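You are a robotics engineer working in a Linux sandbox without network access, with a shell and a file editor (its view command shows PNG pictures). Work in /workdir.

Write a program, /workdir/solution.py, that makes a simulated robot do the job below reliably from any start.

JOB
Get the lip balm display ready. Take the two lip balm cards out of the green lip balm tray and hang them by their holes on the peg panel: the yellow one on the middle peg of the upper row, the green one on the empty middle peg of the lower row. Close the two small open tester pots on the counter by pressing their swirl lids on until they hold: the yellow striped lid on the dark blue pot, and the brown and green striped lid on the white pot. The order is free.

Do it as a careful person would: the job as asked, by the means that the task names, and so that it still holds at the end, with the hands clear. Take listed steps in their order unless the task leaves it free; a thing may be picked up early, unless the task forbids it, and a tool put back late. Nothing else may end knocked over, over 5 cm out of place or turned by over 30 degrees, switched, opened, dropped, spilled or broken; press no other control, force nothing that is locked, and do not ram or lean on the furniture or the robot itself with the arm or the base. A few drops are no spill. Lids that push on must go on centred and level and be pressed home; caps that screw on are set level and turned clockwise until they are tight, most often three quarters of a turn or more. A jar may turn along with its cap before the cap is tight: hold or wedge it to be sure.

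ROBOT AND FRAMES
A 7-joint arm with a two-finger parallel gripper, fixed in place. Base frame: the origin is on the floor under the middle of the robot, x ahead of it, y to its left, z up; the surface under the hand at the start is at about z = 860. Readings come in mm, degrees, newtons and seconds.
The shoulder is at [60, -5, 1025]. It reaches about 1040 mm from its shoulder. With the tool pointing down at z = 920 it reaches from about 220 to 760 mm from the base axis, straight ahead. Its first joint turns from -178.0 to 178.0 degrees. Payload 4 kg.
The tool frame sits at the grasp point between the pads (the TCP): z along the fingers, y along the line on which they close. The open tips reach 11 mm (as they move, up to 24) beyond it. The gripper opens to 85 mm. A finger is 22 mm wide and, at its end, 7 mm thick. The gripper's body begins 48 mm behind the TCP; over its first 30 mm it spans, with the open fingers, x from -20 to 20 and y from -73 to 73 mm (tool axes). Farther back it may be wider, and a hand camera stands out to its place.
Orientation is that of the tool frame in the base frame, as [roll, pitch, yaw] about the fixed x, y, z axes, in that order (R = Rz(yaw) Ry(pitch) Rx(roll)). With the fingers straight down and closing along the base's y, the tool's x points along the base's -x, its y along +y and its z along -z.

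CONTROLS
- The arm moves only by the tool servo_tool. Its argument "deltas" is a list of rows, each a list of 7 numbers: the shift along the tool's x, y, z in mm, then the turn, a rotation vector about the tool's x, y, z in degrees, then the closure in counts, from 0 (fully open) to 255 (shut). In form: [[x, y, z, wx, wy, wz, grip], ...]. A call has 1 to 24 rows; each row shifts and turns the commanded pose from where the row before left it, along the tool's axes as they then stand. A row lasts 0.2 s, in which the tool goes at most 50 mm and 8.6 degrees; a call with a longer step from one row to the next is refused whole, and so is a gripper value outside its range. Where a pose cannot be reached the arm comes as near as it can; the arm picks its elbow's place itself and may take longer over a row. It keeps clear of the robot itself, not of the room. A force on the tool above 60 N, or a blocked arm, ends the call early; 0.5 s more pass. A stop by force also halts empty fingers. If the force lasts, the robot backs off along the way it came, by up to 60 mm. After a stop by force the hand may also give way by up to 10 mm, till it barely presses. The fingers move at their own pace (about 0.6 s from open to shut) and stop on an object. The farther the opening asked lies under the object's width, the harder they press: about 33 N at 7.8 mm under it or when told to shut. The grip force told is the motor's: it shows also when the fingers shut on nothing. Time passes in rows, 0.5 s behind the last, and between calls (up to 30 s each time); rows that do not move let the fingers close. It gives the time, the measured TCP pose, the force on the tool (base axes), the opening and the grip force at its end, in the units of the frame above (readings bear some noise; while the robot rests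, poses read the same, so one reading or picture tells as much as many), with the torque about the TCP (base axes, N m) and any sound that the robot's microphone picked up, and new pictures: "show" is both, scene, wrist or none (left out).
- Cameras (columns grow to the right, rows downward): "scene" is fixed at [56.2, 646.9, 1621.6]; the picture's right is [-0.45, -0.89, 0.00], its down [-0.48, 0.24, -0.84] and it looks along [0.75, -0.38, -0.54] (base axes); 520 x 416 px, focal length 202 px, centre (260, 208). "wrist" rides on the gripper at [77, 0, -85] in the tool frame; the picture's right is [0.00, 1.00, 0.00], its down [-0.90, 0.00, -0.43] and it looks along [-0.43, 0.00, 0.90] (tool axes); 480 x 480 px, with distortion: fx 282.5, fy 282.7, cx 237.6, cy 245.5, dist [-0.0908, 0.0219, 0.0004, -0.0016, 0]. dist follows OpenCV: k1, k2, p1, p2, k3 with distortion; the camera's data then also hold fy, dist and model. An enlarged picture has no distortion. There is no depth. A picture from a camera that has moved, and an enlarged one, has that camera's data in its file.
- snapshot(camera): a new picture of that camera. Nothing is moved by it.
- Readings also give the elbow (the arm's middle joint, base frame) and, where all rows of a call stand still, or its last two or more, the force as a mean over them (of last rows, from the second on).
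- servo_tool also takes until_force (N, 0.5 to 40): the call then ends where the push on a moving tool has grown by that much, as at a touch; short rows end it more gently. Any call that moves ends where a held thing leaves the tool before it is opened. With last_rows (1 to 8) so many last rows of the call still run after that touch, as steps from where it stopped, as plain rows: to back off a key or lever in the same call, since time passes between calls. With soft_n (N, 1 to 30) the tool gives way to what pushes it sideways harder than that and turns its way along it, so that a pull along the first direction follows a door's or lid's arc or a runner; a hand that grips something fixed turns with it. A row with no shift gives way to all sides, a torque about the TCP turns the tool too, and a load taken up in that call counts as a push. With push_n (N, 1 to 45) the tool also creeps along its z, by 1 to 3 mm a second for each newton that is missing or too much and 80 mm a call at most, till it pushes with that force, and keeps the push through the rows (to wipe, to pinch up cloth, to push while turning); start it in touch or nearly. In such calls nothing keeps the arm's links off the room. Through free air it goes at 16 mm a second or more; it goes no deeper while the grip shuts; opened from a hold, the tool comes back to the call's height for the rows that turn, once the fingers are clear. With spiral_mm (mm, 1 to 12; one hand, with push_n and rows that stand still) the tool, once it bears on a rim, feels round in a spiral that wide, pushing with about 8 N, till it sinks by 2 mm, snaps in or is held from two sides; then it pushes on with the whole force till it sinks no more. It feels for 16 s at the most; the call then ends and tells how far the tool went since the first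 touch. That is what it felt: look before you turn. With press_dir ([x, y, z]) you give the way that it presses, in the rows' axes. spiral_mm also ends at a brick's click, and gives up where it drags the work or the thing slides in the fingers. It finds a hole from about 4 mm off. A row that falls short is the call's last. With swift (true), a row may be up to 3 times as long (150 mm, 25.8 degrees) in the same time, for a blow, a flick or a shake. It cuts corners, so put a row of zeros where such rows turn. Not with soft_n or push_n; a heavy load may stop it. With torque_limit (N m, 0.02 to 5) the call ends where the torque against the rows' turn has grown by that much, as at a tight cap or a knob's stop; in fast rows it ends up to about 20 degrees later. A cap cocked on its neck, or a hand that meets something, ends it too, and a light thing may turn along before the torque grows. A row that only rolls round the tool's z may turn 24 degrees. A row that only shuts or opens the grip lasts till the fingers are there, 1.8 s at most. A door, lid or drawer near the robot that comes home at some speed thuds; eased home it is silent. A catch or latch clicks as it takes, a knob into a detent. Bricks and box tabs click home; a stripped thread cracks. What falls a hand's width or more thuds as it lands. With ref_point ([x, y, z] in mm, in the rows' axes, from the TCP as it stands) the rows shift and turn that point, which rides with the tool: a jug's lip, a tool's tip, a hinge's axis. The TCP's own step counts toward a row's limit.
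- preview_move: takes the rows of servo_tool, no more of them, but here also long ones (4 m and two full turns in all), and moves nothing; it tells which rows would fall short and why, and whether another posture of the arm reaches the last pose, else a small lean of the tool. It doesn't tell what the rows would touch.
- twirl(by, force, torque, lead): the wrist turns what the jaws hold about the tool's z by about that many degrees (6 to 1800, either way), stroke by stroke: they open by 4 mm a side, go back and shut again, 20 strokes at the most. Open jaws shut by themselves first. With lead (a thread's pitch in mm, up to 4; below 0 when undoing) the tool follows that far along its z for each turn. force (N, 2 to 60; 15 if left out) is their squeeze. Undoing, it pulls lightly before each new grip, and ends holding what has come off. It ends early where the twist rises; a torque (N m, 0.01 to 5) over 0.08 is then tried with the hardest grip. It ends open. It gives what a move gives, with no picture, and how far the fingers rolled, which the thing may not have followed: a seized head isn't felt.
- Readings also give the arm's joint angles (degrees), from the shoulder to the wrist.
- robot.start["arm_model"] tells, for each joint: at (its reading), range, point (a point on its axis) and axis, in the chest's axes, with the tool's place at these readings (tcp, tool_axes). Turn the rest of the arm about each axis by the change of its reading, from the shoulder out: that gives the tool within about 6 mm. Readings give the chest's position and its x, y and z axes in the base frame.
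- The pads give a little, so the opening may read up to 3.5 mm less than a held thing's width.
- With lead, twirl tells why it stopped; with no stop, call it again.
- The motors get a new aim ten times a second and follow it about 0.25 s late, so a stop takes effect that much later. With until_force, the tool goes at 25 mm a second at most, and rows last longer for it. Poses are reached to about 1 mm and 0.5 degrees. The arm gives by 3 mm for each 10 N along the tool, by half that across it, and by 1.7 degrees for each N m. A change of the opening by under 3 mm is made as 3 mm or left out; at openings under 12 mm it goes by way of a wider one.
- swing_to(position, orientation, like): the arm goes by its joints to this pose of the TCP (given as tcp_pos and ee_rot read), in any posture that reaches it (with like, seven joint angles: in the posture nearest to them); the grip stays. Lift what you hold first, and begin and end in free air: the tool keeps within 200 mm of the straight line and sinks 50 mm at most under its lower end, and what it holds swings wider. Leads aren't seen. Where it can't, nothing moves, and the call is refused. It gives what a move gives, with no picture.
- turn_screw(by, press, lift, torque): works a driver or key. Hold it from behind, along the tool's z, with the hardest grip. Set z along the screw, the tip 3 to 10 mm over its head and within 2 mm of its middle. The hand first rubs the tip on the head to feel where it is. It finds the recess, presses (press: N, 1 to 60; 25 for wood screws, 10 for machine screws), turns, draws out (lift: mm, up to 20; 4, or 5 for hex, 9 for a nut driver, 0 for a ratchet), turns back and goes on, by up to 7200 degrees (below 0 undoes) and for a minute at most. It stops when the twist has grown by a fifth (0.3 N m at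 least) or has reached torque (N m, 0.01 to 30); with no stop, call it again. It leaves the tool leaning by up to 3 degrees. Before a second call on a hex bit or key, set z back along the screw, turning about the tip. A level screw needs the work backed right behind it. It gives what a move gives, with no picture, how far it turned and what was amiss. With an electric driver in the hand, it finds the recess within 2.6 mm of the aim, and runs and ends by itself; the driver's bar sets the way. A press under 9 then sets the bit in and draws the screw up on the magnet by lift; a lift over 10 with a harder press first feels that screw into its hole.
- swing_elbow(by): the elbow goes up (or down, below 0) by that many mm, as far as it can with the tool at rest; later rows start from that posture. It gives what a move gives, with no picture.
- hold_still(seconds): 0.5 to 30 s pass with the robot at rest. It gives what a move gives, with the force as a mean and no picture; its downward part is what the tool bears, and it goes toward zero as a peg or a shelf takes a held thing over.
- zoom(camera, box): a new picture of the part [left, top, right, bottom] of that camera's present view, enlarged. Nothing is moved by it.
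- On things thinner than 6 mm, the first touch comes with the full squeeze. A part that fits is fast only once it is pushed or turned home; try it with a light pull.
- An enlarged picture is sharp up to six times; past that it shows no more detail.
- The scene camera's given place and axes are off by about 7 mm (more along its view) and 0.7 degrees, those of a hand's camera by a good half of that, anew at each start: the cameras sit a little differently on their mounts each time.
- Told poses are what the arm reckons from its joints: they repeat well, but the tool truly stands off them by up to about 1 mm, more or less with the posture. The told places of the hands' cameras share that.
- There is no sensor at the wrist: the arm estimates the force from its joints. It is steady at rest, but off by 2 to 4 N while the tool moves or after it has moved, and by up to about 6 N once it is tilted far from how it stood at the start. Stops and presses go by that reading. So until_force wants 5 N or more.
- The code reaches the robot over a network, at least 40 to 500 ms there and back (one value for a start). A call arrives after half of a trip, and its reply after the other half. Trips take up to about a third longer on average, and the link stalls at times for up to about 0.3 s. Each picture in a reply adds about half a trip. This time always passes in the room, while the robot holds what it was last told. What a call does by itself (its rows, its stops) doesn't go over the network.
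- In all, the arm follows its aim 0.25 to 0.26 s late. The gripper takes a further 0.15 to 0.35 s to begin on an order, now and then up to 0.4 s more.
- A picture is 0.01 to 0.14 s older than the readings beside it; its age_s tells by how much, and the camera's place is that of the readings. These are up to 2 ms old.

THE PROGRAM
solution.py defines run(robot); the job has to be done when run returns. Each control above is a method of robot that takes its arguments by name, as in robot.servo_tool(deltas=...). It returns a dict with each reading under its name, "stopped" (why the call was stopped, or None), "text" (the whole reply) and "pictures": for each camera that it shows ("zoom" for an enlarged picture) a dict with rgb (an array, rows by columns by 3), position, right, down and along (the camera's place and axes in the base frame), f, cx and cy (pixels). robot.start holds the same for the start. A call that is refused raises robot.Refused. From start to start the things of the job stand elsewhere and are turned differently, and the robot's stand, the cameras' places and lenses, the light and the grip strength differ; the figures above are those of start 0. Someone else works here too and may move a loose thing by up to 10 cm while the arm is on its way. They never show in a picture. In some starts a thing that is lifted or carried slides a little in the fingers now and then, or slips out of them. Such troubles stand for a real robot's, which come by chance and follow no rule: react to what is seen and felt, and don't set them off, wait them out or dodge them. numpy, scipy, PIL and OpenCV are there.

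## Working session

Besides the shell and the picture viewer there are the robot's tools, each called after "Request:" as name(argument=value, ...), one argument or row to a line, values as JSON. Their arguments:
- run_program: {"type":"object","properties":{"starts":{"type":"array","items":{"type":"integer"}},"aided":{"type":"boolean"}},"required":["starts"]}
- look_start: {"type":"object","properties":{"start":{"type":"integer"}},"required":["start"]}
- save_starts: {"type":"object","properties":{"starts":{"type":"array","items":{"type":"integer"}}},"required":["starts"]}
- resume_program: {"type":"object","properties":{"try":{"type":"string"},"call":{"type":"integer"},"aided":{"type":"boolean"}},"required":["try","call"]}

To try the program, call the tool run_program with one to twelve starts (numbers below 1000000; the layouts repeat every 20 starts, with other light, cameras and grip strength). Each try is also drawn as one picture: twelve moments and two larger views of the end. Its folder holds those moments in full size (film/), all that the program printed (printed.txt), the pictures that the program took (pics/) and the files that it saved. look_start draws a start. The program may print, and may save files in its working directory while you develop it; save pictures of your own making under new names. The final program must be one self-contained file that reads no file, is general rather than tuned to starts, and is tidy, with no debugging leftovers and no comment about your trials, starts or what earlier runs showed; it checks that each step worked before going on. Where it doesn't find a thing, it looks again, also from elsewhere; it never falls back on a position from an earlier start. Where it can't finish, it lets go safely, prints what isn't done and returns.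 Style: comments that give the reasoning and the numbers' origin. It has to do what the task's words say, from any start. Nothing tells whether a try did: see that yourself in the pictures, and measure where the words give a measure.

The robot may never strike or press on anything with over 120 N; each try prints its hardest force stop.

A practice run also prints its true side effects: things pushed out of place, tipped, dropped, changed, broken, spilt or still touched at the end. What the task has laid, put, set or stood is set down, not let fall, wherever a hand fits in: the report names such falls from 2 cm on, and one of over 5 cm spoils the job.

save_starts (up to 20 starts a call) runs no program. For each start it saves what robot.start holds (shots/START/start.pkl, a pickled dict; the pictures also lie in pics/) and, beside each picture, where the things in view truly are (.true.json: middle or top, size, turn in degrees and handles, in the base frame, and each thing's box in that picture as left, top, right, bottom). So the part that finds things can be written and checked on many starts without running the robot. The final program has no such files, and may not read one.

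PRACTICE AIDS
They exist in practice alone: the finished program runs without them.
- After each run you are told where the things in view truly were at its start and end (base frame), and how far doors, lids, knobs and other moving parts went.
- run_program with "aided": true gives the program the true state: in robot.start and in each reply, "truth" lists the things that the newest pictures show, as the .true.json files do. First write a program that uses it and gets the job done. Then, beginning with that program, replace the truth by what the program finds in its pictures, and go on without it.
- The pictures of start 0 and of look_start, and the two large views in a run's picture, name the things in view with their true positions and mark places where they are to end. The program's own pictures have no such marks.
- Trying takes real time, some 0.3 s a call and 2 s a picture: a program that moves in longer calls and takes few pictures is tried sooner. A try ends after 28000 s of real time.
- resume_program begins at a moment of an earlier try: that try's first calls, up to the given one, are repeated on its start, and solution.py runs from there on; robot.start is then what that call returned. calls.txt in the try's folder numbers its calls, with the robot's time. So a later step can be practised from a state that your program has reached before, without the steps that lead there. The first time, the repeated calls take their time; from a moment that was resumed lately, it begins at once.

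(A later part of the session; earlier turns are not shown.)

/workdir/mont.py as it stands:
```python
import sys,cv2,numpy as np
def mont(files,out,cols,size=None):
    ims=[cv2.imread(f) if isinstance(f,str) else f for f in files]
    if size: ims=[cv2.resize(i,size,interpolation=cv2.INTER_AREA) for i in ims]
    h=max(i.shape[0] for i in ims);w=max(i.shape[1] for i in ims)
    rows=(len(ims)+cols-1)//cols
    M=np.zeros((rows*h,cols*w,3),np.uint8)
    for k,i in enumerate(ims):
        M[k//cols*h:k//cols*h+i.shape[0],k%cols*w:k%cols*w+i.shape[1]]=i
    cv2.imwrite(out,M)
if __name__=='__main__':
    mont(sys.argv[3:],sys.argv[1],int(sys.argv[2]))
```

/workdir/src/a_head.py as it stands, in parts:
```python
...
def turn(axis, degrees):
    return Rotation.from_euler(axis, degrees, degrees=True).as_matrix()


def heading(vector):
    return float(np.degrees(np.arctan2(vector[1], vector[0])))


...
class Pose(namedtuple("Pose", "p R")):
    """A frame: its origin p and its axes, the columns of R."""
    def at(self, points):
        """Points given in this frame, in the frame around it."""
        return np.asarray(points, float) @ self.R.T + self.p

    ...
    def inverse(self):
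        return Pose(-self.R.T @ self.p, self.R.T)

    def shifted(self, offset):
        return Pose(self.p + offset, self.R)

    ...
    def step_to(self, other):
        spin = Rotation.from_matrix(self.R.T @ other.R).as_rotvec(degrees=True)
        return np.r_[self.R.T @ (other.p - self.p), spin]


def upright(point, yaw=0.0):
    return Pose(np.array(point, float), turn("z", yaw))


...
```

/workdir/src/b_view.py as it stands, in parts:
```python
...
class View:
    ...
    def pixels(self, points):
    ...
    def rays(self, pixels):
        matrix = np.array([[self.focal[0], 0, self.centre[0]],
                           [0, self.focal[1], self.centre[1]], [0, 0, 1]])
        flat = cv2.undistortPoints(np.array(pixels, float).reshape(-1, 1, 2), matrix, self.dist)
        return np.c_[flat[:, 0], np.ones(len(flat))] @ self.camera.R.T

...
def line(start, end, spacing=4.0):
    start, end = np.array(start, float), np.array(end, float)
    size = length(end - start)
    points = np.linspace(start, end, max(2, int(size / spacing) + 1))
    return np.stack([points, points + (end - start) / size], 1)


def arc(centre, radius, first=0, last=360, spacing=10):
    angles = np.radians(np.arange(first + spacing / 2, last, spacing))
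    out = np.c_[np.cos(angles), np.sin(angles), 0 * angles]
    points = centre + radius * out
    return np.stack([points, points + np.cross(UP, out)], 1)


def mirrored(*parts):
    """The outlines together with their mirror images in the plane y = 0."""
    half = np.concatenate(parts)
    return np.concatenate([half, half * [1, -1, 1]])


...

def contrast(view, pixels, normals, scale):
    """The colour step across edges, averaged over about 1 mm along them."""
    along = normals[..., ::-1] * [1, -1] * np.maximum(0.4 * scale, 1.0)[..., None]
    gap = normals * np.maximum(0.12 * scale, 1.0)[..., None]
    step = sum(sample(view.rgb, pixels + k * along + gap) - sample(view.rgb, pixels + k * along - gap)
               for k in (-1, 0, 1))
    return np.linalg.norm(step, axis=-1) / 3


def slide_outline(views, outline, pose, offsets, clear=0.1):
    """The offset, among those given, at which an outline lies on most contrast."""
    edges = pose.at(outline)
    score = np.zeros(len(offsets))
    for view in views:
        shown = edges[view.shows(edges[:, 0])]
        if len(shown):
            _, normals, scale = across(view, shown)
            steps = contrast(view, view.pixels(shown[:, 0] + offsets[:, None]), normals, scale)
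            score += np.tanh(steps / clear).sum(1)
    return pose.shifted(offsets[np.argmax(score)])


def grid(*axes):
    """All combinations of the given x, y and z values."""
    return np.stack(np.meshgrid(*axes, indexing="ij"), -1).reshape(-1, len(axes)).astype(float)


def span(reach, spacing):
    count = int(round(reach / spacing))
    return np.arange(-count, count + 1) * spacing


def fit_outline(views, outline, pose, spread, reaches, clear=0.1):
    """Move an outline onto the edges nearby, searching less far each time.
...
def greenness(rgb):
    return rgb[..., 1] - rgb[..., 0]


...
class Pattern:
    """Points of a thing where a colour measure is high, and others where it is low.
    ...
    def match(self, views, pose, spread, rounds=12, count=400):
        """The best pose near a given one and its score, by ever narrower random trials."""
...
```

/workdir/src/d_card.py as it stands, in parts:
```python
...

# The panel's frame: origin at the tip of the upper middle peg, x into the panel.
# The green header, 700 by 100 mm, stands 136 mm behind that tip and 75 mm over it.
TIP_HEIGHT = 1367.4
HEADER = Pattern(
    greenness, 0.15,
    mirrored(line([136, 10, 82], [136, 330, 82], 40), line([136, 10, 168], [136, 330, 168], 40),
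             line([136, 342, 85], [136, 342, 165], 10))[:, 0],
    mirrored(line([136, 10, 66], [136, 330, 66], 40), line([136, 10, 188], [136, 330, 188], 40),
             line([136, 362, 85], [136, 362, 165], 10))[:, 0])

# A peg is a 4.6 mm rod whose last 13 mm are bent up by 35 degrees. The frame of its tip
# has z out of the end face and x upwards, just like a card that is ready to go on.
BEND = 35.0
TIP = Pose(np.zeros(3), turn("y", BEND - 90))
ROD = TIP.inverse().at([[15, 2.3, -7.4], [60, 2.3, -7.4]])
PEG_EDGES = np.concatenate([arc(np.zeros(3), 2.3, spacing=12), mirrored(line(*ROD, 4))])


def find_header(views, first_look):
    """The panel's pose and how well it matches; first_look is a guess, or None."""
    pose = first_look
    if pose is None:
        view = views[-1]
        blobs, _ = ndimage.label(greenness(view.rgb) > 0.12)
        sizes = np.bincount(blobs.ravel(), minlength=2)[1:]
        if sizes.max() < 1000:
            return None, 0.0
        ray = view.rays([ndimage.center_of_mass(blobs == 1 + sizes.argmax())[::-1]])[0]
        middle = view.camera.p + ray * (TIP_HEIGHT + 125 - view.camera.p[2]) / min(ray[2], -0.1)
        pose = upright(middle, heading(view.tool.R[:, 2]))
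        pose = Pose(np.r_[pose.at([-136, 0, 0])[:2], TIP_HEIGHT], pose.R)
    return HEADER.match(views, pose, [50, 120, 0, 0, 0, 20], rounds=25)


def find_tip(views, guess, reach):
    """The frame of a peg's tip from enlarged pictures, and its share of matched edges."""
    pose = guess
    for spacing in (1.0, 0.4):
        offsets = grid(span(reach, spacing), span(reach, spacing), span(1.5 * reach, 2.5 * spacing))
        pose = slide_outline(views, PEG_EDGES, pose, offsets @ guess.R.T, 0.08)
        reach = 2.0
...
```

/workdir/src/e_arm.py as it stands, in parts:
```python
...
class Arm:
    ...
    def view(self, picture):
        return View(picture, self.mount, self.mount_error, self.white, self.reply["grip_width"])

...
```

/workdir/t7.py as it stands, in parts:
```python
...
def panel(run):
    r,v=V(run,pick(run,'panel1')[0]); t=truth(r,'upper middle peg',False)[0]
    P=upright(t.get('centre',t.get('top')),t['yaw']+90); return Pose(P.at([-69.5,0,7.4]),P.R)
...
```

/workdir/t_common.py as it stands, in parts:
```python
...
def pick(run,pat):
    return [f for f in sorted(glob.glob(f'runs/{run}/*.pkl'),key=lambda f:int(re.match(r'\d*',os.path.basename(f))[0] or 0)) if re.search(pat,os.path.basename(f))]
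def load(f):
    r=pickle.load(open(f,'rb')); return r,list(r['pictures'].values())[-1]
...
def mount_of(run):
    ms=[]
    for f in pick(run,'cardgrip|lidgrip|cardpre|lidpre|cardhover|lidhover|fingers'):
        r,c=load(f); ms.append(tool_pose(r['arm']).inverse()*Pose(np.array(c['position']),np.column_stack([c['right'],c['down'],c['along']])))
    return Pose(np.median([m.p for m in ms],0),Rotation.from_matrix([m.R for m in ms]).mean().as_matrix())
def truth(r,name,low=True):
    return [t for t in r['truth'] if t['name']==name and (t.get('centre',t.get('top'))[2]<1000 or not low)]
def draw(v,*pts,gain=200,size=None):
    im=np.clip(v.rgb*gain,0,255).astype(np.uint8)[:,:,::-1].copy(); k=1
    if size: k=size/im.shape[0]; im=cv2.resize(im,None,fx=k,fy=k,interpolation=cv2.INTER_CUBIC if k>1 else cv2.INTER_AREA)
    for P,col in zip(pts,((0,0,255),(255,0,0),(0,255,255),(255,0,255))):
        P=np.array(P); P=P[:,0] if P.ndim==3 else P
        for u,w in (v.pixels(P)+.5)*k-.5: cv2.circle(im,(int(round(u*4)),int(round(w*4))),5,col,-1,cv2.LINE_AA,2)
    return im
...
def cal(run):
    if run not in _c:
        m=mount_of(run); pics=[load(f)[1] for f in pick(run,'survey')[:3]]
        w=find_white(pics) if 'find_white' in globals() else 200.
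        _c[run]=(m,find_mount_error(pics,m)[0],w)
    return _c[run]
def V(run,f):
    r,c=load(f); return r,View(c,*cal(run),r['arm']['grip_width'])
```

Request:
run_program(
  starts=[20,22,23,24,25,28,37,38],
  aided=true,
)

```text
start 20: the program ran to its end; ended at 41 s after 29 calls; force stops 0; side effects: none; picture: runs/021_start20/film.png
truly, at the start (base frame, mm): lemon lip balm middle [490.0, 385.0, 880.0], turned -89.0 degrees; upper middle peg top [868.0, 160.0, 1360.0], turned -90.0 degrees; mint lip balm middle [490.0, 283.0, 880.0], turned -89.0 degrees; lower middle peg top [845.0, 160.0, 1180.0], turned -90.0 degrees; lemon lip balm tester middle [348.0, 312.0, 866.0], turned -24.0 degrees; mint lip balm tester middle [265.0, 88.0, 866.0], turned -31.0 degrees; price checker switch middle [456.0, -112.0, 899.0], turned to 12.0 degrees (shut -12.0, open 12.0); void key middle [456.0, -190.0, 898.0], slid to -0.0 (shut 0.0, open 3.0); clear key middle [456.0, -250.0, 898.0], slid to -0.0 (shut 0.0, open 3.0); mint swirl lid middle [310.0, 0.0, 873.0], turned -90.0 degrees; returns bin middle [720.0, 108.0, 902.0], turned -90.0 degrees; mint lip balm middle [864.0, -60.0, 1307.0], turned -90.0 degrees; label printer lid middle [648.0, -450.0, 950.0], turned to -0.0 degrees (shut 0.0, open 110.0); lip balm tray middle [490.0, 278.0, 890.0], turned -90.0 degrees
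truly, at the end (base frame, mm): lemon lip balm middle [490.0, 385.0, 880.0], turned -89.0 degrees; upper middle peg top [868.0, 160.0, 1360.0], turned -90.0 degrees; mint lip balm middle [490.0, 283.0, 880.0], turned -89.0 degrees; lower middle peg top [845.0, 160.0, 1180.0], turned -90.0 degrees; lemon lip balm tester middle [348.0, 312.0, 866.0], turned -24.0 degrees; mint lip balm tester middle [265.0, 88.0, 866.0], turned -31.0 degrees; returns bin middle [720.0, 108.0, 902.0], turned -90.0 degrees; lemon lip balm middle [910.0, 160.0, 1307.0], turned -90.0 degrees; lemon lip balm middle [864.0, 380.0, 1127.0], turned -90.0 degrees; lemon lip balm middle [910.0, 380.0, 1127.0], turned -90.0 degrees; mint lip balm middle [864.0, -60.0, 1307.0], turned -90.0 degrees; lemon lip balm middle [864.0, 380.0, 1307.0], turned -90.0 degrees; mint lip balm middle [910.0, -60.0, 1307.0], turned -90.0 degrees; lemon lip balm middle [910.0, 380.0, 1307.0], turned -90.0 degrees; lip balm tray middle [490.0, 278.0, 890.0], turned -90.0 degrees
truly, parts that move: price checker switch turns from -12 (shut) to 12 (open) degrees: 12 at the start, 12 to 12 on the way, 12 at the end; void key slides from 0 (shut) to 3 (open) mm: -0 at the start, -0 to -0 on the way, -0 at the end; clear key slides from 0 (shut) to 3 (open) mm: -0 at the start, -0 to -0 on the way, -0 at the end; label printer lid turns from 0 (shut) to 110 (open) degrees: -0 at the start, -0 to -0 on the way, -0 at the end; print key slides from 0 (shut) to 3 (open) mm: -0 at the start, -0 to -0 on the way, -0 at the end
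TIP [ 798.5  160.  1367.4] 0.0
 calls 29 t 40.9

start 22: the program ran to its end; ended at 37 s after 29 calls; force stops 0; side effects: none; picture: runs/021_start22/film.png
truly, at the start (base frame, mm): lemon lip balm middle [635.0, -158.0, 880.0], turned -134.0 degrees; upper middle peg top [727.0, -501.0, 1360.0], turned -135.0 degrees; mint lip balm middle [563.0, -231.0, 880.0], turned -134.0 degrees; lower middle peg top [711.0, -484.0, 1180.0], turned -135.0 degrees; lemon lip balm tester middle [343.0, -37.0, 866.0], turned -135.0 degrees; mint lip balm tester middle [404.0, -175.0, 866.0], turned 22.0 degrees; lemon swirl lid middle [488.0, 49.0, 873.0], turned -135.0 degrees; mint swirl lid middle [219.0, -219.0, 873.0], turned -135.0 degrees; lip balm tray middle [559.0, -234.0, 890.0], turned -135.0 degrees
truly, at the end (base frame, mm): lemon lip balm middle [635.0, -158.0, 880.0], turned -134.0 degrees; upper middle peg top [727.0, -501.0, 1360.0], turned -135.0 degrees; mint lip balm middle [563.0, -231.0, 880.0], turned -134.0 degrees; lower middle peg top [711.0, -484.0, 1180.0], turned -135.0 degrees; lemon lip balm tester middle [343.0, -37.0, 866.0], turned -135.0 degrees; mint lip balm tester middle [404.0, -175.0, 866.0], turned 22.0 degrees; returns bin middle [602.0, -517.0, 902.0], turned -135.0 degrees; lemon lip balm middle [757.0, -530.0, 1307.0], turned -135.0 degrees; lemon lip balm middle [880.0, -342.0, 1127.0], turned -135.0 degrees; lemon lip balm middle [912.0, -375.0, 1127.0], turned -135.0 degrees; lip balm tray middle [559.0, -234.0, 890.0], turned -135.0 degrees; mint lip balm middle [569.0, -653.0, 1307.0], turned -135.0 degrees; lemon lip balm middle [880.0, -342.0, 1307.0], turned -135.0 degrees; lemon lip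 balm middle [912.0, -375.0, 1307.0], turned -135.0 degrees; price checker switch middle [243.0, -402.0, 899.0], turned to 12.0 degrees (shut -12.0, open 12.0)
truly, parts that move: price checker switch turns from -12 (shut) to 12 (open) degrees: 12 at the start, 12 to 12 on the way, 12 at the end; void key slides from 0 (shut) to 3 (open) mm: -0 at the start, -0 to -0 on the way, -0 at the end
TIP [ 677.9 -451.9 1367.4] -45.00000000000001
 calls 29 t 37.1

start 23: the program ran to its end; ended at 46 s after 29 calls; force stops 0; side effects: none; picture: runs/021_start23/film.png
truly, at the start (base frame, mm): lemon lip balm middle [648.0, 337.0, 880.0], turned -89.0 degrees; upper middle peg top [918.0, 160.0, 1360.0], turned -90.0 degrees; mint lip balm middle [648.0, 235.0, 880.0], turned -89.0 degrees; lower middle peg top [895.0, 160.0, 1180.0], turned -90.0 degrees; lemon lip balm tester middle [304.0, 339.0, 866.0], turned -153.0 degrees; mint lip balm tester middle [333.0, 162.0, 866.0], turned 135.0 degrees; price checker switch middle [506.0, -112.0, 899.0], turned to 12.0 degrees (shut -12.0, open 12.0); void key middle [506.0, -190.0, 898.0], slid to -0.0 (shut 0.0, open 3.0); clear key middle [506.0, -250.0, 898.0], slid to -0.0 (shut 0.0, open 3.0); mint swirl lid middle [360.0, 0.0, 873.0], turned -90.0 degrees; lip balm tray middle [648.0, 230.0, 890.0], turned -90.0 degrees; label printer lid middle [698.0, -450.0, 950.0], turned to -0.0 degrees (shut 0.0, open 110.0)
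truly, at the end (base frame, mm): lemon lip balm middle [648.0, 337.0, 880.0], turned -89.0 degrees; upper middle peg top [918.0, 160.0, 1360.0], turned -90.0 degrees; mint lip balm middle [648.0, 235.0, 880.0], turned -89.0 degrees; lower middle peg top [895.0, 160.0, 1180.0], turned -90.0 degrees; lemon lip balm tester middle [304.0, 339.0, 866.0], turned -153.0 degrees; mint lip balm tester middle [333.0, 162.0, 866.0], turned 135.0 degrees; lemon lip balm middle [914.0, 380.0, 1127.0], turned -90.0 degrees; lemon lip balm middle [960.0, 160.0, 1307.0], turned -90.0 degrees; returns bin middle [878.0, 60.0, 902.0], turned -90.0 degrees; lip balm tray middle [648.0, 230.0, 890.0], turned -90.0 degrees; lemon lip balm middle [960.0, 380.0, 1127.0], turned -90.0 degrees; lemon lip balm middle [914.0, 380.0, 1307.0], turned -90.0 degrees; mint lip balm middle [914.0, -60.0, 1307.0], turned -90.0 degrees; lemon lip balm middle [960.0, 380.0, 1307.0], turned -90.0 degrees; mint lip balm middle [960.0, -60.0, 1307.0], turned -90.0 degrees
truly, parts that move: price checker switch turns from -12 (shut) to 12 (open) degrees: 12 at the start, 12 to 12 on the way, 12 at the end; void key slides from 0 (shut) to 3 (open) mm: -0 at the start, -0 to -0 on the way, -0 at the end; clear key slides from 0 (shut) to 3 (open) mm: -0 at the start, -0 to -0 on the way, -0 at the end; label printer lid turns from 0 (shut) to 110 (open) degrees: -0 at the start, -0 to -0 on the way, -0 at the end; print key slides from 0 (shut) to 3 (open) mm: -0 at the start, -0 to -0 on the way, -0 at the end
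TIP [ 848.5  160.  1367.4] 0.0
 calls 29 t 45.5

start 24: the program ran to its end; ended at 52 s after 29 calls; force stops 0; side effects: none; picture: runs/021_start24/film.png
truly, at the start (base frame, mm): lemon lip balm middle [563.0, 287.0, 880.0], turned -89.0 degrees; upper middle peg top [868.0, 110.0, 1360.0], turned -90.0 degrees; mint lip balm middle [563.0, 185.0, 880.0], turned -89.0 degrees; lower middle peg top [845.0, 110.0, 1180.0], turned -90.0 degrees; lemon lip balm tester middle [401.0, 203.0, 866.0], turned 87.0 degrees; mint lip balm tester middle [350.0, 135.0, 866.0], turned 81.0 degrees; price checker switch middle [456.0, -162.0, 899.0], turned to 12.0 degrees (shut -12.0, open 12.0); void key middle [456.0, -240.0, 898.0], slid to -0.0 (shut 0.0, open 3.0); clear key middle [456.0, -300.0, 898.0], slid to -0.0 (shut 0.0, open 3.0); mint swirl lid middle [310.0, -50.0, 873.0], turned -90.0 degrees; lip balm tray middle [563.0, 180.0, 890.0], turned -90.0 degrees; returns bin middle [793.0, 10.0, 902.0], turned -90.0 degrees; mint lip balm middle [864.0, -110.0, 1307.0], turned -90.0 degrees
truly, at the end (base frame, mm): lemon lip balm middle [563.0, 287.0, 880.0], turned -89.0 degrees; upper middle peg top [868.0, 110.0, 1360.0], turned -90.0 degrees; mint lip balm middle [563.0, 185.0, 880.0], turned -89.0 degrees; lower middle peg top [845.0, 110.0, 1180.0], turned -90.0 degrees; lemon lip balm tester middle [401.0, 203.0, 866.0], turned 87.0 degrees; mint lip balm tester middle [350.0, 135.0, 866.0], turned 81.0 degrees; returns bin middle [793.0, 10.0, 902.0], turned -90.0 degrees; lemon lip balm middle [910.0, 110.0, 1307.0], turned -90.0 degrees; lemon lip balm middle [864.0, 330.0, 1127.0], turned -90.0 degrees; lemon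 lip balm middle [910.0, 330.0, 1127.0], turned -90.0 degrees; lip balm tray middle [563.0, 180.0, 890.0], turned -90.0 degrees; mint lip balm middle [864.0, -110.0, 1307.0], turned -90.0 degrees; lemon lip balm middle [864.0, 330.0, 1307.0], turned -90.0 degrees; mint lip balm middle [910.0, -110.0, 1307.0], turned -90.0 degrees; lemon lip balm middle [910.0, 330.0, 1307.0], turned -90.0 degrees
truly, parts that move: price checker switch turns from -12 (shut) to 12 (open) degrees: 12 at the start, 12 to 12 on the way, 12 at the end; void key slides from 0 (shut) to 3 (open) mm: -0 at the start, -0 to -0 on the way, -0 at the end; clear key slides from 0 (shut) to 3 (open) mm: -0 at the start, -0 to -0 on the way, -0 at the end
TIP [ 798.5  110.  1367.4] 0.0
 calls 29 t 51.7

start 25: the program ran to its end; ended at 55 s after 29 calls; force stops 0; side effects: none; picture: runs/021_start25/film.png
truly, at the start (base frame, mm): lemon lip balm middle [543.0, 387.0, 880.0], turned -89.0 degrees; upper middle peg top [868.0, 210.0, 1360.0], turned -90.0 degrees; mint lip balm middle [543.0, 285.0, 880.0], turned -89.0 degrees; lower middle peg top [845.0, 210.0, 1180.0], turned -90.0 degrees; lemon lip balm tester middle [326.0, 279.0, 866.0], turned 46.0 degrees; mint lip balm tester middle [191.0, 231.0, 866.0], turned -145.0 degrees; price checker switch middle [456.0, -62.0, 899.0], turned to 12.0 degrees (shut -12.0, open 12.0); void key middle [456.0, -140.0, 898.0], slid to -0.0 (shut 0.0, open 3.0); mint swirl lid middle [310.0, 50.0, 873.0], turned -90.0 degrees; clear key middle [456.0, -200.0, 898.0], slid to -0.0 (shut 0.0, open 3.0); lip balm tray middle [543.0, 280.0, 890.0], turned -90.0 degrees
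truly, at the end (base frame, mm): lemon lip balm middle [543.0, 387.0, 880.0], turned -89.0 degrees; upper middle peg top [868.0, 210.0, 1360.0], turned -90.0 degrees; mint lip balm middle [543.0, 285.0, 880.0], turned -89.0 degrees; lower middle peg top [845.0, 210.0, 1180.0], turned -90.0 degrees; lemon lip balm tester middle [326.0, 279.0, 866.0], turned 46.0 degrees; mint lip balm tester middle [191.0, 231.0, 866.0], turned -145.0 degrees; returns bin middle [773.0, 110.0, 902.0], turned -90.0 degrees; lemon lip balm middle [864.0, 430.0, 1127.0], turned -90.0 degrees; lemon lip balm middle [910.0, 210.0, 1307.0], turned -90.0 degrees; lemon lip balm middle [910.0, 430.0, 1127.0], turned -90.0 degrees; lip balm tray middle [543.0, 280.0, 890.0], turned -90.0 degrees; lemon lip balm middle [864.0, 430.0, 1307.0], turned -90.0 degrees; mint lip balm middle [864.0, -10.0, 1307.0], turned -90.0 degrees; mint lip balm middle [910.0, -10.0, 1307.0], turned -90.0 degrees
truly, parts that move: price checker switch turns from -12 (shut) to 12 (open) degrees: 12 at the start, 12 to 12 on the way, 12 at the end; void key slides from 0 (shut) to 3 (open) mm: -0 at the start, -0 to -0 on the way, -0 at the end; clear key slides from 0 (shut) to 3 (open) mm: -0 at the start, -0 to -0 on the way, -0 at the end; label printer lid turns from 0 (shut) to 110 (open) degrees: -0 at the start, -0 to -0 on the way, -0 at the end; print key slides from 0 (shut) to 3 (open) mm: -0 at the start, -0 to -0 on the way, -0 at the end
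TIP [ 798.5  210.  1367.4] 0.0
 calls 29 t 54.6

start 28: the program ran to its end; ended at 49 s after 29 calls; force stops 0; side effects: none; picture: runs/021_start28/film.png
truly, at the start (base frame, mm): lemon lip balm middle [641.0, -52.0, 880.0], turned -134.0 degrees; upper middle peg top [762.0, -465.0, 1360.0], turned -135.0 degrees; mint lip balm middle [569.0, -124.0, 880.0], turned -134.0 degrees; lower middle peg top [746.0, -449.0, 1180.0], turned -135.0 degrees; lemon lip balm tester middle [485.0, -31.0, 866.0], turned 176.0 degrees; mint lip balm tester middle [404.0, -120.0, 866.0], turned 96.0 degrees; lemon swirl lid middle [523.0, 85.0, 873.0], turned -135.0 degrees; mint swirl lid middle [255.0, -184.0, 873.0], turned -135.0 degrees; lip balm tray middle [566.0, -127.0, 890.0], turned -135.0 degrees
truly, at the end (base frame, mm): lemon lip balm middle [641.0, -52.0, 880.0], turned -134.0 degrees; upper middle peg top [762.0, -465.0, 1360.0], turned -135.0 degrees; mint lip balm middle [569.0, -124.0, 880.0], turned -134.0 degrees; lower middle peg top [746.0, -449.0, 1180.0], turned -135.0 degrees; lemon lip balm tester middle [485.0, -31.0, 866.0], turned 176.0 degrees; mint lip balm tester middle [404.0, -120.0, 866.0], turned 96.0 degrees; returns bin middle [608.0, -410.0, 902.0], turned -135.0 degrees; lemon lip balm middle [792.0, -495.0, 1307.0], turned -135.0 degrees; lemon lip balm middle [915.0, -307.0, 1127.0], turned -135.0 degrees; lemon lip balm middle [948.0, -340.0, 1127.0], turned -135.0 degrees; mint lip balm middle [604.0, -618.0, 1307.0], turned -135.0 degrees; lemon lip balm middle [915.0, -307.0, 1307.0], turned -135.0 degrees; lemon lip balm middle [948.0, -340.0, 1307.0], turned -135.0 degrees; lip balm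 tray middle [566.0, -127.0, 890.0], turned -135.0 degrees; price checker switch middle [278.0, -367.0, 899.0], turned to 12.0 degrees (shut -12.0, open 12.0)
truly, parts that move: price checker switch turns from -12 (shut) to 12 (open) degrees: 12 at the start, 12 to 12 on the way, 12 at the end; void key slides from 0 (shut) to 3 (open) mm: -0 at the start, -0 to -0 on the way, -0 at the end; clear key slides from 0 (shut) to 3 (open) mm: -0 at the start, -0 to -0 on the way, -0 at the end
TIP [ 712.9 -415.9 1367.4] -45.00000000000001
 calls 29 t 48.9

start 37: the program ran to its end; ended at 53 s after 29 calls; force stops 0; side effects: none; picture: runs/021_start37/film.png
truly, at the start (base frame, mm): lemon lip balm middle [540.0, 320.0, 880.0], turned -89.0 degrees; upper middle peg top [918.0, 110.0, 1360.0], turned -90.0 degrees; mint lip balm middle [540.0, 218.0, 880.0], turned -89.0 degrees; lower middle peg top [895.0, 110.0, 1180.0], turned -90.0 degrees; lemon lip balm tester middle [284.0, 219.0, 866.0], turned 121.0 degrees; mint lip balm tester middle [360.0, 30.0, 866.0], turned -88.0 degrees; price checker switch middle [506.0, -162.0, 899.0], turned to 12.0 degrees (shut -12.0, open 12.0); void key middle [506.0, -240.0, 898.0], slid to -0.0 (shut 0.0, open 3.0); mint swirl lid middle [360.0, -50.0, 873.0], turned -90.0 degrees; clear key middle [506.0, -300.0, 898.0], slid to -0.0 (shut 0.0, open 3.0); returns bin middle [770.0, 43.0, 902.0], turned -90.0 degrees; lip balm tray middle [540.0, 213.0, 890.0], turned -90.0 degrees
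truly, at the end (base frame, mm): lemon lip balm middle [540.0, 320.0, 880.0], turned -89.0 degrees; upper middle peg top [918.0, 110.0, 1360.0], turned -90.0 degrees; mint lip balm middle [540.0, 218.0, 880.0], turned -89.0 degrees; lower middle peg top [895.0, 110.0, 1180.0], turned -90.0 degrees; lemon lip balm tester middle [284.0, 219.0, 866.0], turned 121.0 degrees; mint lip balm tester middle [360.0, 30.0, 866.0], turned -88.0 degrees; returns bin middle [770.0, 43.0, 902.0], turned -90.0 degrees; lemon lip balm middle [914.0, 330.0, 1127.0], turned -90.0 degrees; lemon lip balm middle [960.0, 110.0, 1307.0], turned -90.0 degrees; lemon lip balm middle [960.0, 330.0, 1127.0], turned -90.0 degrees; lemon lip balm middle [914.0, 330.0, 1307.0], turned -90.0 degrees; mint lip balm middle [914.0, -110.0, 1307.0], turned -90.0 degrees; lemon lip balm middle [960.0, 330.0, 1307.0], turned -90.0 degrees; mint lip balm middle [960.0, -110.0, 1307.0], turned -90.0 degrees; lip balm tray middle [540.0, 213.0, 890.0], turned -90.0 degrees
truly, parts that move: price checker switch turns from -12 (shut) to 12 (open) degrees: 12 at the start, 12 to 12 on the way, 12 at the end; void key slides from 0 (shut) to 3 (open) mm: -0 at the start, -0 to -0 on the way, -0 at the end; clear key slides from 0 (shut) to 3 (open) mm: -0 at the start, -0 to -0 on the way, -0 at the end
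TIP [ 848.5  110.  1367.4] 0.0
 calls 29 t 52.8

start 38: the program ran to its end; ended at 42 s after 29 calls; force stops 0; side effects: none; picture: runs/021_start38/film.png
truly, at the start (base frame, mm): lemon lip balm middle [649.0, 387.0, 880.0], turned -89.0 degrees; upper middle peg top [918.0, 210.0, 1360.0], turned -90.0 degrees; mint lip balm middle [649.0, 285.0, 880.0], turned -89.0 degrees; lower middle peg top [895.0, 210.0, 1180.0], turned -90.0 degrees; lemon lip balm tester middle [466.0, 361.0, 866.0], turned 179.0 degrees; mint lip balm tester middle [426.0, 95.0, 866.0], turned 44.0 degrees; price checker switch middle [506.0, -62.0, 899.0], turned to 12.0 degrees (shut -12.0, open 12.0); mint swirl lid middle [360.0, 50.0, 873.0], turned -90.0 degrees; void key middle [506.0, -140.0, 898.0], slid to -0.0 (shut 0.0, open 3.0); clear key middle [506.0, -200.0, 898.0], slid to -0.0 (shut 0.0, open 3.0)
truly, at the end (base frame, mm): lemon lip balm middle [649.0, 387.0, 880.0], turned -89.0 degrees; upper middle peg top [918.0, 210.0, 1360.0], turned -90.0 degrees; mint lip balm middle [649.0, 285.0, 880.0], turned -89.0 degrees; lower middle peg top [895.0, 210.0, 1180.0], turned -90.0 degrees; lemon lip balm tester middle [466.0, 361.0, 866.0], turned 179.0 degrees; mint lip balm tester middle [426.0, 95.0, 866.0], turned 44.0 degrees; lemon lip balm middle [960.0, 210.0, 1307.0], turned -90.0 degrees; lemon lip balm middle [914.0, 430.0, 1127.0], turned -90.0 degrees; returns bin middle [879.0, 110.0, 902.0], turned -90.0 degrees; lip balm tray middle [649.0, 280.0, 890.0], turned -90.0 degrees; lemon lip balm middle [960.0, 430.0, 1127.0], turned -90.0 degrees; mint lip balm middle [914.0, -10.0, 1307.0], turned -90.0 degrees;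 lemon lip balm middle [914.0, 430.0, 1307.0], turned -90.0 degrees; mint lip balm middle [960.0, -10.0, 1307.0], turned -90.0 degrees; lemon lip balm middle [960.0, 430.0, 1307.0], turned -90.0 degrees
truly, parts that move: price checker switch turns from -12 (shut) to 12 (open) degrees: 12 at the start, 12 to 12 on the way, 12 at the end; void key slides from 0 (shut) to 3 (open) mm: -0 at the start, -0 to -0 on the way, -0 at the end; clear key slides from 0 (shut) to 3 (open) mm: -0 at the start, -0 to -0 on the way, -0 at the end; print key slides from 0 (shut) to 3 (open) mm: -0 at the start, -0 to -0 on the way, -0 at the end
TIP [ 848.5  210.  1367.4] 0.0
 calls 29 t 41.7
```

```bash
cd /workdir && cut -c1-150 runs/021_start20/log.txt | grep -v "zoom\|snapshot" | tail -19; grep " J" runs/021_start3[78]/log.txt | cut -c1-100; cat > t6.py <<'E'
exec(open('t_common.py').read())
ims=[]
for run in ['021_start23','021_start22']:
    for f in pick(run,'header')+pick(run,'front')+pick(run,'tips')[:2]+pick(run,'tips')[3:4]:
        r,c=load(f); ims.append(c['rgb'][...,::-1])
mont(ims,'v/a.png',6,(320,320))
E
python t6.py
```

```text
  7 header swing t18.3 p[577.7, 44.8, 1600.2] r[-179.8, -75.9, 4.9] F[3.3, -1.8, -1.6] w85.1 g0.1 q[23, 0, 19, 43, -1, 61, 1]   
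  9 header swing t21.7 p[486.0, -299.0, 1599.7] r[-179.2, -76.1, -35.9] F[3.8, -1.2, -1.4] w85.1 g0.0 q[1, 0, 36, 44, 0, 60, 0]   
TIP [ 798.5  160.  1367.4] 0.0
  11 front servo t25.3 p[558.4, 160.1, 1587.6] r[179.6, -71.9, 0.3] F[1.6, -1.5, -2.1] w85.1 g0.1 q[41, 8, 6, 32, 35, 76, -23]   
  13 run servo t27.0 p[625.3, 158.9, 1387.3] r[-179.7, -55.1, -0.4] F[2.8, 0.2, -1.0] w85.1 g0.1 q[32, 8, 7, 59, 23, 63, -27]   
  14 tips servo t29.0 p[706.7, 120.6, 1331.2] r[-179.7, -55.1, -0.3] F[1.7, -0.5, -1.4] w85.1 g0.0 q[22, 14, 8, 62, 14, 51, -19]   
  16 tips servo t30.7 p[706.7, 159.8, 1329.8] r[-179.7, -55.0, -0.3] F[1.8, -1.1, -1.9] w85.1 g0.1 q[29, 16, 12, 59, 16, 53, -23]   
  18 tips servo t31.8 p[706.8, 199.8, 1330.2] r[-179.7, -55.0, -0.3] F[2.1, -0.6, -2.7] w85.1 g0.2 q[34, 19, 12, 55, 19, 56, -28]   
  20 tips servo t33.5 p[706.7, 118.9, 1150.0] r[-179.6, -55.1, -0.3] F[0.1, -1.0, -0.7] w85.1 g0.1 q[30, 16, 17, 94, 26, 19, -36]   
  22 tips servo t34.6 p[706.3, 160.2, 1149.8] r[-179.7, -55.0, -0.2] F[2.9, 0.1, -2.9] w85.1 g0.1 q[37, 18, 20, 92, 29, 22, -43]   
  24 tips servo t35.7 p[707.3, 198.6, 1150.1] r[-179.8, -55.0, -0.4] F[0.2, -1.6, -2.0] w85.1 g0.0 q[43, 20, 23, 88, 32, 25, -48]   
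 J [ 21.4  20.3   0.   91.5  50.3  22.9 -60.6]
  26 run servo t37.5 p[720.8, 160.1, 1124.9] r[-179.6, -55.0, -0.3] F[1.6, -0.2, -2.5] w85.1 g0.1 q[36, 21, 21, 92, 30, 18, -44]   
 J [ 22.   21.3   0.   98.2  88.9  19.4 -99.6]
  27 run servo t38.6 p[727.8, 159.4, 1117.2] r[-179.7, -62.1, -0.3] F[2.5, -1.2, -2.2] w85.1 g0.1 q[53, 25, 45, 100, 38, 2, -59]   
 J [  22.5   24.     0.   104.1  126.6   26.6 -137.7]
  28 run servo t39.9 p[737.9, 159.5, 1109.8] r[-179.8, -70.0, -0.3] F[2.4, -1.5, -1.3] w85.1 g0.1 q[66, 37, 68, 106, 34, -16, -66]   
 J [  22.6   26.6    0.   106.7  138.8   34.3 -150.3]
  29 run servo t40.9 p[743.9, 159.4, 1106.1] r[-179.9, -74.9, -0.2] F[2.6, -0.9, -2.7] w85.1 g0.1 q[68, 45, 74, 108, 26, -25, -65]   
runs/021_start37/log.txt: J [ 13.5  24.5   0.   85.   35.   19.5 -41.2]
runs/021_start37/log.txt: J [ 13.9  25.1   0.   92.   82.7  12.3 -89.1]
runs/021_start37/log.txt: J [  14.1   27.6    0.    97.9  137.6   19.9 -144.2]
runs/021_start37/log.txt: J [  14.2   29.9    0.   100.6  150.1   28.3 -156.9]
runs/021_start38/log.txt: J [ 24.6  28.8   0.   78.   45.7  28.5 -56.8]
runs/021_start38/log.txt: J [ 25.2  29.3   0.   85.   75.3  22.9 -86.5]
runs/021_start38/log.txt: J [  25.7   31.4    0.    91.   112.1   26.1 -123.7]
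runs/021_start38/log.txt: J [  25.8   33.6    0.    93.6  127.3   31.8 -139. ]
```

View /workdir/v/a.png

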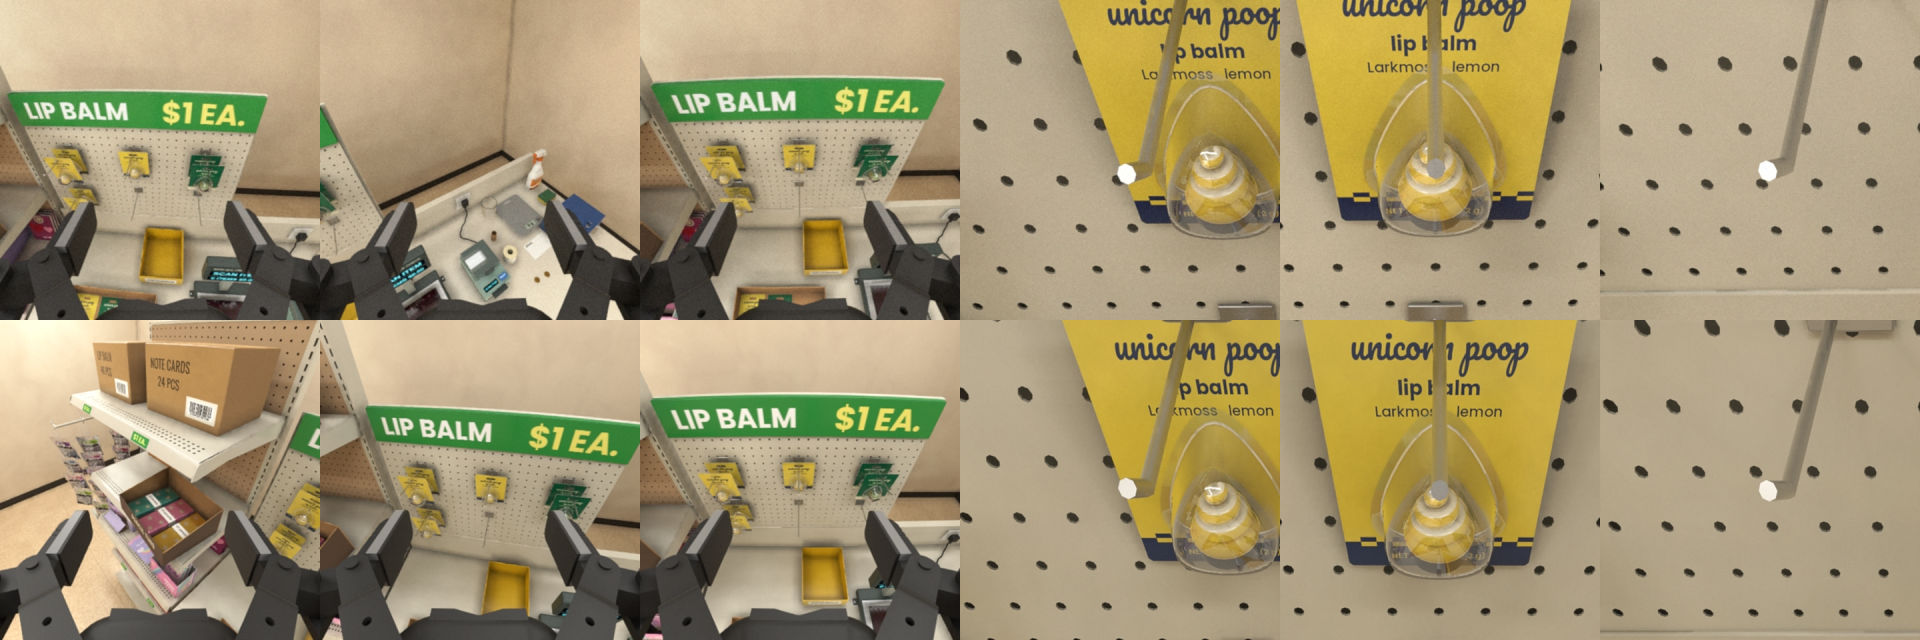

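```bash
cd /workdir && python - <<'E'
s=open('src/b_view.py').read()
s=s.replace('''def contrast(view, pixels, normals, scale):
    """The colour step across edges, averaged over about 1 mm along them."""''','''def contrast(view, pixels, normals, scale, gap=0.12):
    """The colour step between gap mm on either side of edges, over about 1 mm along them."""''')
s=s.replace("gap = normals * np.maximum(0.12 * scale, 1.0)[..., None]","gap = normals * np.maximum(gap * scale, 1.0)[..., None]")
s=s.replace("def slide_outline(views, outline, pose, offsets, clear=0.1):","def slide_outline(views, outline, pose, offsets, clear=0.1, gap=0.12):")
s=s.replace("offsets[:, None]), normals, scale)","offsets[:, None]), normals, scale, gap)")
open('src/b_view.py','w').write(s)
s=open('src/d_card.py').read()
s=s[:s.index("# The panel's frame")]+'''# The panel's frame: origin at the tip of the upper middle peg, x into the panel.
# The green header, 700 by 100 mm, stands 136 mm behind that tip and 75 mm over it.
TIP_HEIGHT = 1367.4
HEADER = Pattern(
    greenness, 0.15,
    mirrored(line([136, 10, 84], [136, 330, 84], 40), line([136, 10, 166], [136, 330, 166], 40),
             line([136, 338, 85], [136, 338, 165], 10))[:, 0],
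    mirrored(line([136, 10, 62], [136, 330, 62], 40), line([136, 10, 190], [136, 330, 190], 40),
             line([136, 365, 85], [136, 365, 165], 10))[:, 0])
HEADER_EDGES = mirrored(line([136, 10, 75], [136, 340, 75], 20), line([136, 10, 175], [136, 340, 175], 20),
                        line([136, 350, 80], [136, 350, 170], 5))

# A peg is a 4.6 mm rod whose last 13 mm are bent up by 35 degrees. The frame of its tip
# has z out of the end face and x upwards, just like a card that is ready to go on.
BEND = 35.0
TIP = Pose(np.zeros(3), turn("y", BEND - 90))
TIP_EDGES = arc(np.zeros(3), 2.3, spacing=10)
ROD_EDGES = mirrored(line(*TIP.inverse().at([[15, 2.3, -7.4], [45, 2.3, -7.4]]), 4))


def find_panel(view):
    """The panel's pose, from its header, and the share of the header that matches."""
    blobs, _ = ndimage.label(greenness(view.rgb) > 0.12)
    largest = 1 + np.argmax(np.bincount(blobs.ravel(), minlength=2)[1:])
    if np.sum(blobs == largest) < 1000:
        return None, 0.0
    ray = view.rays([ndimage.center_of_mass(blobs == largest)[::-1]])[0]
    middle = view.camera.p + ray * (TIP_HEIGHT + 125 - view.camera.p[2]) / min(ray[2], -0.1)
    pose = upright([*middle[:2], TIP_HEIGHT], heading(view.tool.R[:, 2])) * upright([-136, 0, 0])
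    pose, score = HEADER.match([view], pose, [50, 100, 0, 0, 0, 20], rounds=30)
    return fit_outline([view], HEADER_EDGES, pose, [20, 20, 2, 0, 0, 3], (25, 12, 6, 3), 0.15)[0], score


def find_tip(views, guess):
    """The frame of a peg's tip, from enlarged pictures, and its share of matched edges."""
    pose = guess
    for reach, spacing in ((18, 0.9), (1.5, 0.3)):
        offsets = grid(span(reach, spacing), span(reach, spacing), span(1.2 * reach, 2.5 * spacing))
        pose = slide_outline(views, np.concatenate([TIP_EDGES[::2], ROD_EDGES]), pose,
                             offsets @ guess.R.T, 0.12, 0.8 * spacing)
    return fit_outline(views, TIP_EDGES, pose, [1, 1, 2, 0, 0, 0], (0.8, 0.5), 0.05)
'''
open('src/d_card.py','w').write(s)
s=open('t_common.py').read()
s=s.replace("'cardgrip|lidgrip|cardpre|lidpre|cardhover|lidhover|fingers'","'cardgrip|lidgrip|cardpre|lidpre|cardhover|lidhover|fingers' if run<'021' else '.'")
s=s.replace("pick(run,'survey')[:3]]\n","pick(run,'survey|_run')[:3]]\n")
open('t_common.py','w').write(s)
E
cat > t9.py <<'E'
exec(open('t_common.py').read())
import time
for run in sorted(map(os.path.basename,glob.glob('runs/021_*'))):
    r,v=V(run,pick(run,'front')[0]); t=truth(r,'upper middle peg',False)[0]
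    P=upright(t.get('centre',t.get('top')),t['yaw']+90); P=Pose(P.at([-69.5,0,7.4]),P.R)
    o=run[9:].ljust(3)
    for f in pick(run,'header|front'):
        p,s=find_panel(V(run,f)[1]); o+=f'| {s:.2f} {P.step_to(p)[[0,1,2,5]].round(1) if p else 0} '
    for k,d in ((0,0),(3,180)):
        vs=[V(run,f)[1] for f in pick(run,'tips')[k:k+3]]; t0=time.time()
        q,s=find_tip(vs[::2],p.shifted([0,0,-d])*TIP); T=P.shifted([0,0,-d])*TIP; o+=f'\n      | {s:.2f} {T.inverse().at(q.p)} {time.time()-t0:.1f}s'
        q,s=find_tip(vs,p.shifted([0,0,-d])*TIP); o+=f'| {s:.2f} {T.inverse().at(q.p)} {time.time()-t0:.1f}s'
    print(o)
E
python t9.py
```

```text
20 | 0.92 [26.  -7.4 -2.1 -0.2] | 0.00 0 | 1.00 [ 1.7 14.9  4.7 -1.4] 
      | 0.24 [  2.12   5.73 -18.76] 0.3s| 0.36 [ -1.24   0.95 -13.98] 0.8s
      | 0.44 [ 1.42  2.   -1.75] 0.3s| 0.31 [ 1.38  1.8  -1.33] 0.7s
22 | 0.17 [-58.9 224.1  -0.6  79.4] | 0.95 [ 1.3  4.8  2.2 -0.8] | 1.00 [ 1.7  3.2  2.1 -0.6] 
      | 0.38 [-0.66  0.56 -1.19] 0.4s| 0.44 [-0.72  0.37 -1.51] 0.8s
      | 0.39 [ 0.34 -0.04  0.3 ] 0.3s| 0.33 [0.25 0.02 0.57] 0.8s
23 | 1.00 [ 0.3  2.8 -1.1  0.2] | 0.00 0 | 1.00 [ 1.6 -5.7  0.9  1.4] 
      | 0.47 [-0.36  0.19 -0.47] 0.3s| 0.50 [-0.38  0.15 -0.49] 0.8s
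      | 0.36 [-0.31  0.39  0.43] 0.4s| 0.37 [-0.69  0.69  0.82] 0.9s
24 | 1.00 [-2.3 15.2  1.9 -1.3] | 0.25 [118.4  28.3   1.4 -19.6] | 1.00 [ 0.8 11.7  0.5 -0.8] 
      | 0.39 [-0.25  1.23  0.6 ] 0.3s| 0.38 [-0.44  1.13  0.41] 0.8s
      | 0.24 [ 0.44  1.59 -3.67] 0.3s| 0.21 [-0.08  1.5  -1.92] 0.8s
25 | 0.81 [-17.3   5.5   9.9   0.4] | 0.00 0 | 1.00 [ 3.1 -9.3  2.6  1. ] 
      | 0.36 [ 0.02 -0.86 -1.17] 0.3s| 0.41 [ 0.04 -0.85 -1.16] 0.8s
      | 0.35 [-0.16 -0.85 -0.91] 0.4s| 0.36 [-0.3  -0.84 -0.84] 0.9s
28 | 0.25 [172.8 -20.6  -0.1  29.7] | 1.00 [ 0.8 11.   2.7 -1.2] | 1.00 [ 3.1  3.3  2.9 -0.1] 
      | 0.44 [-0.68  0.82  0.23] 0.3s| 0.46 [-0.67  0.8   0.24] 0.8s
      | 0.47 [-0.36  0.11  0.65] 0.3s| 0.42 [-0.3   0.69 -1.16] 0.8s
37 | 1.00 [  4.1 -10.3   0.2   1.8] | 0.15 [164.1  16.8  -0.3 -17.6] | 1.00 [  2.3 -11.3   1.6   1.8] 
      | 0.32 [-0.09  0.11 -2.21] 0.3s| 0.43 [-0.22  0.37 -1.45] 0.8s
      | 0.36 [-0.09  0.19 -1.24] 0.3s| 0.34 [ 4.74 -0.14 -7.96] 0.8s
38 | 0.87 [ 34.3 -22.7  -9.    1.9] | 0.00 0 | 1.00 [  1.6 -13.4   2.5   1.9] 
      | 0.40 [ 0.33 -1.94 -6.73] 0.3s| 0.31 [-1.19 -0.62 -0.34] 0.8s
      | 0.40 [ 0.71 -1.52 -5.88] 0.4s| 0.29 [ 0.5   0.58 -1.37] 0.9s
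```

```bash
cd /workdir && cat > t6.py <<'E'
exec(open('t_common.py').read())
ims=[]
for run in ['021_start20','021_start38','021_start24']:
    r,v=V(run,pick(run,'front')[0]); t=truth(r,'upper middle peg',False)[0]
    P=upright(t.get('centre',t.get('top')),t['yaw']+90); P=Pose(P.at([-69.5,0,7.4]),P.R)
    for i,f in enumerate(pick(run,'tips')):
        v=V(run,f)[1]; T=P.shifted([0,0,-180*(i//3)])*TIP
        im=draw(v,T.at(TIP_EDGES[::3]),T.at(ROD_EDGES),size=1440); u,w=(v.pixels(T.p)*3).astype(int); ims.append(im[w-240:w+120,u-150:u+150])
mont(ims,'v/a.png',6)
E
python t6.py
```

```text
(no output)
```

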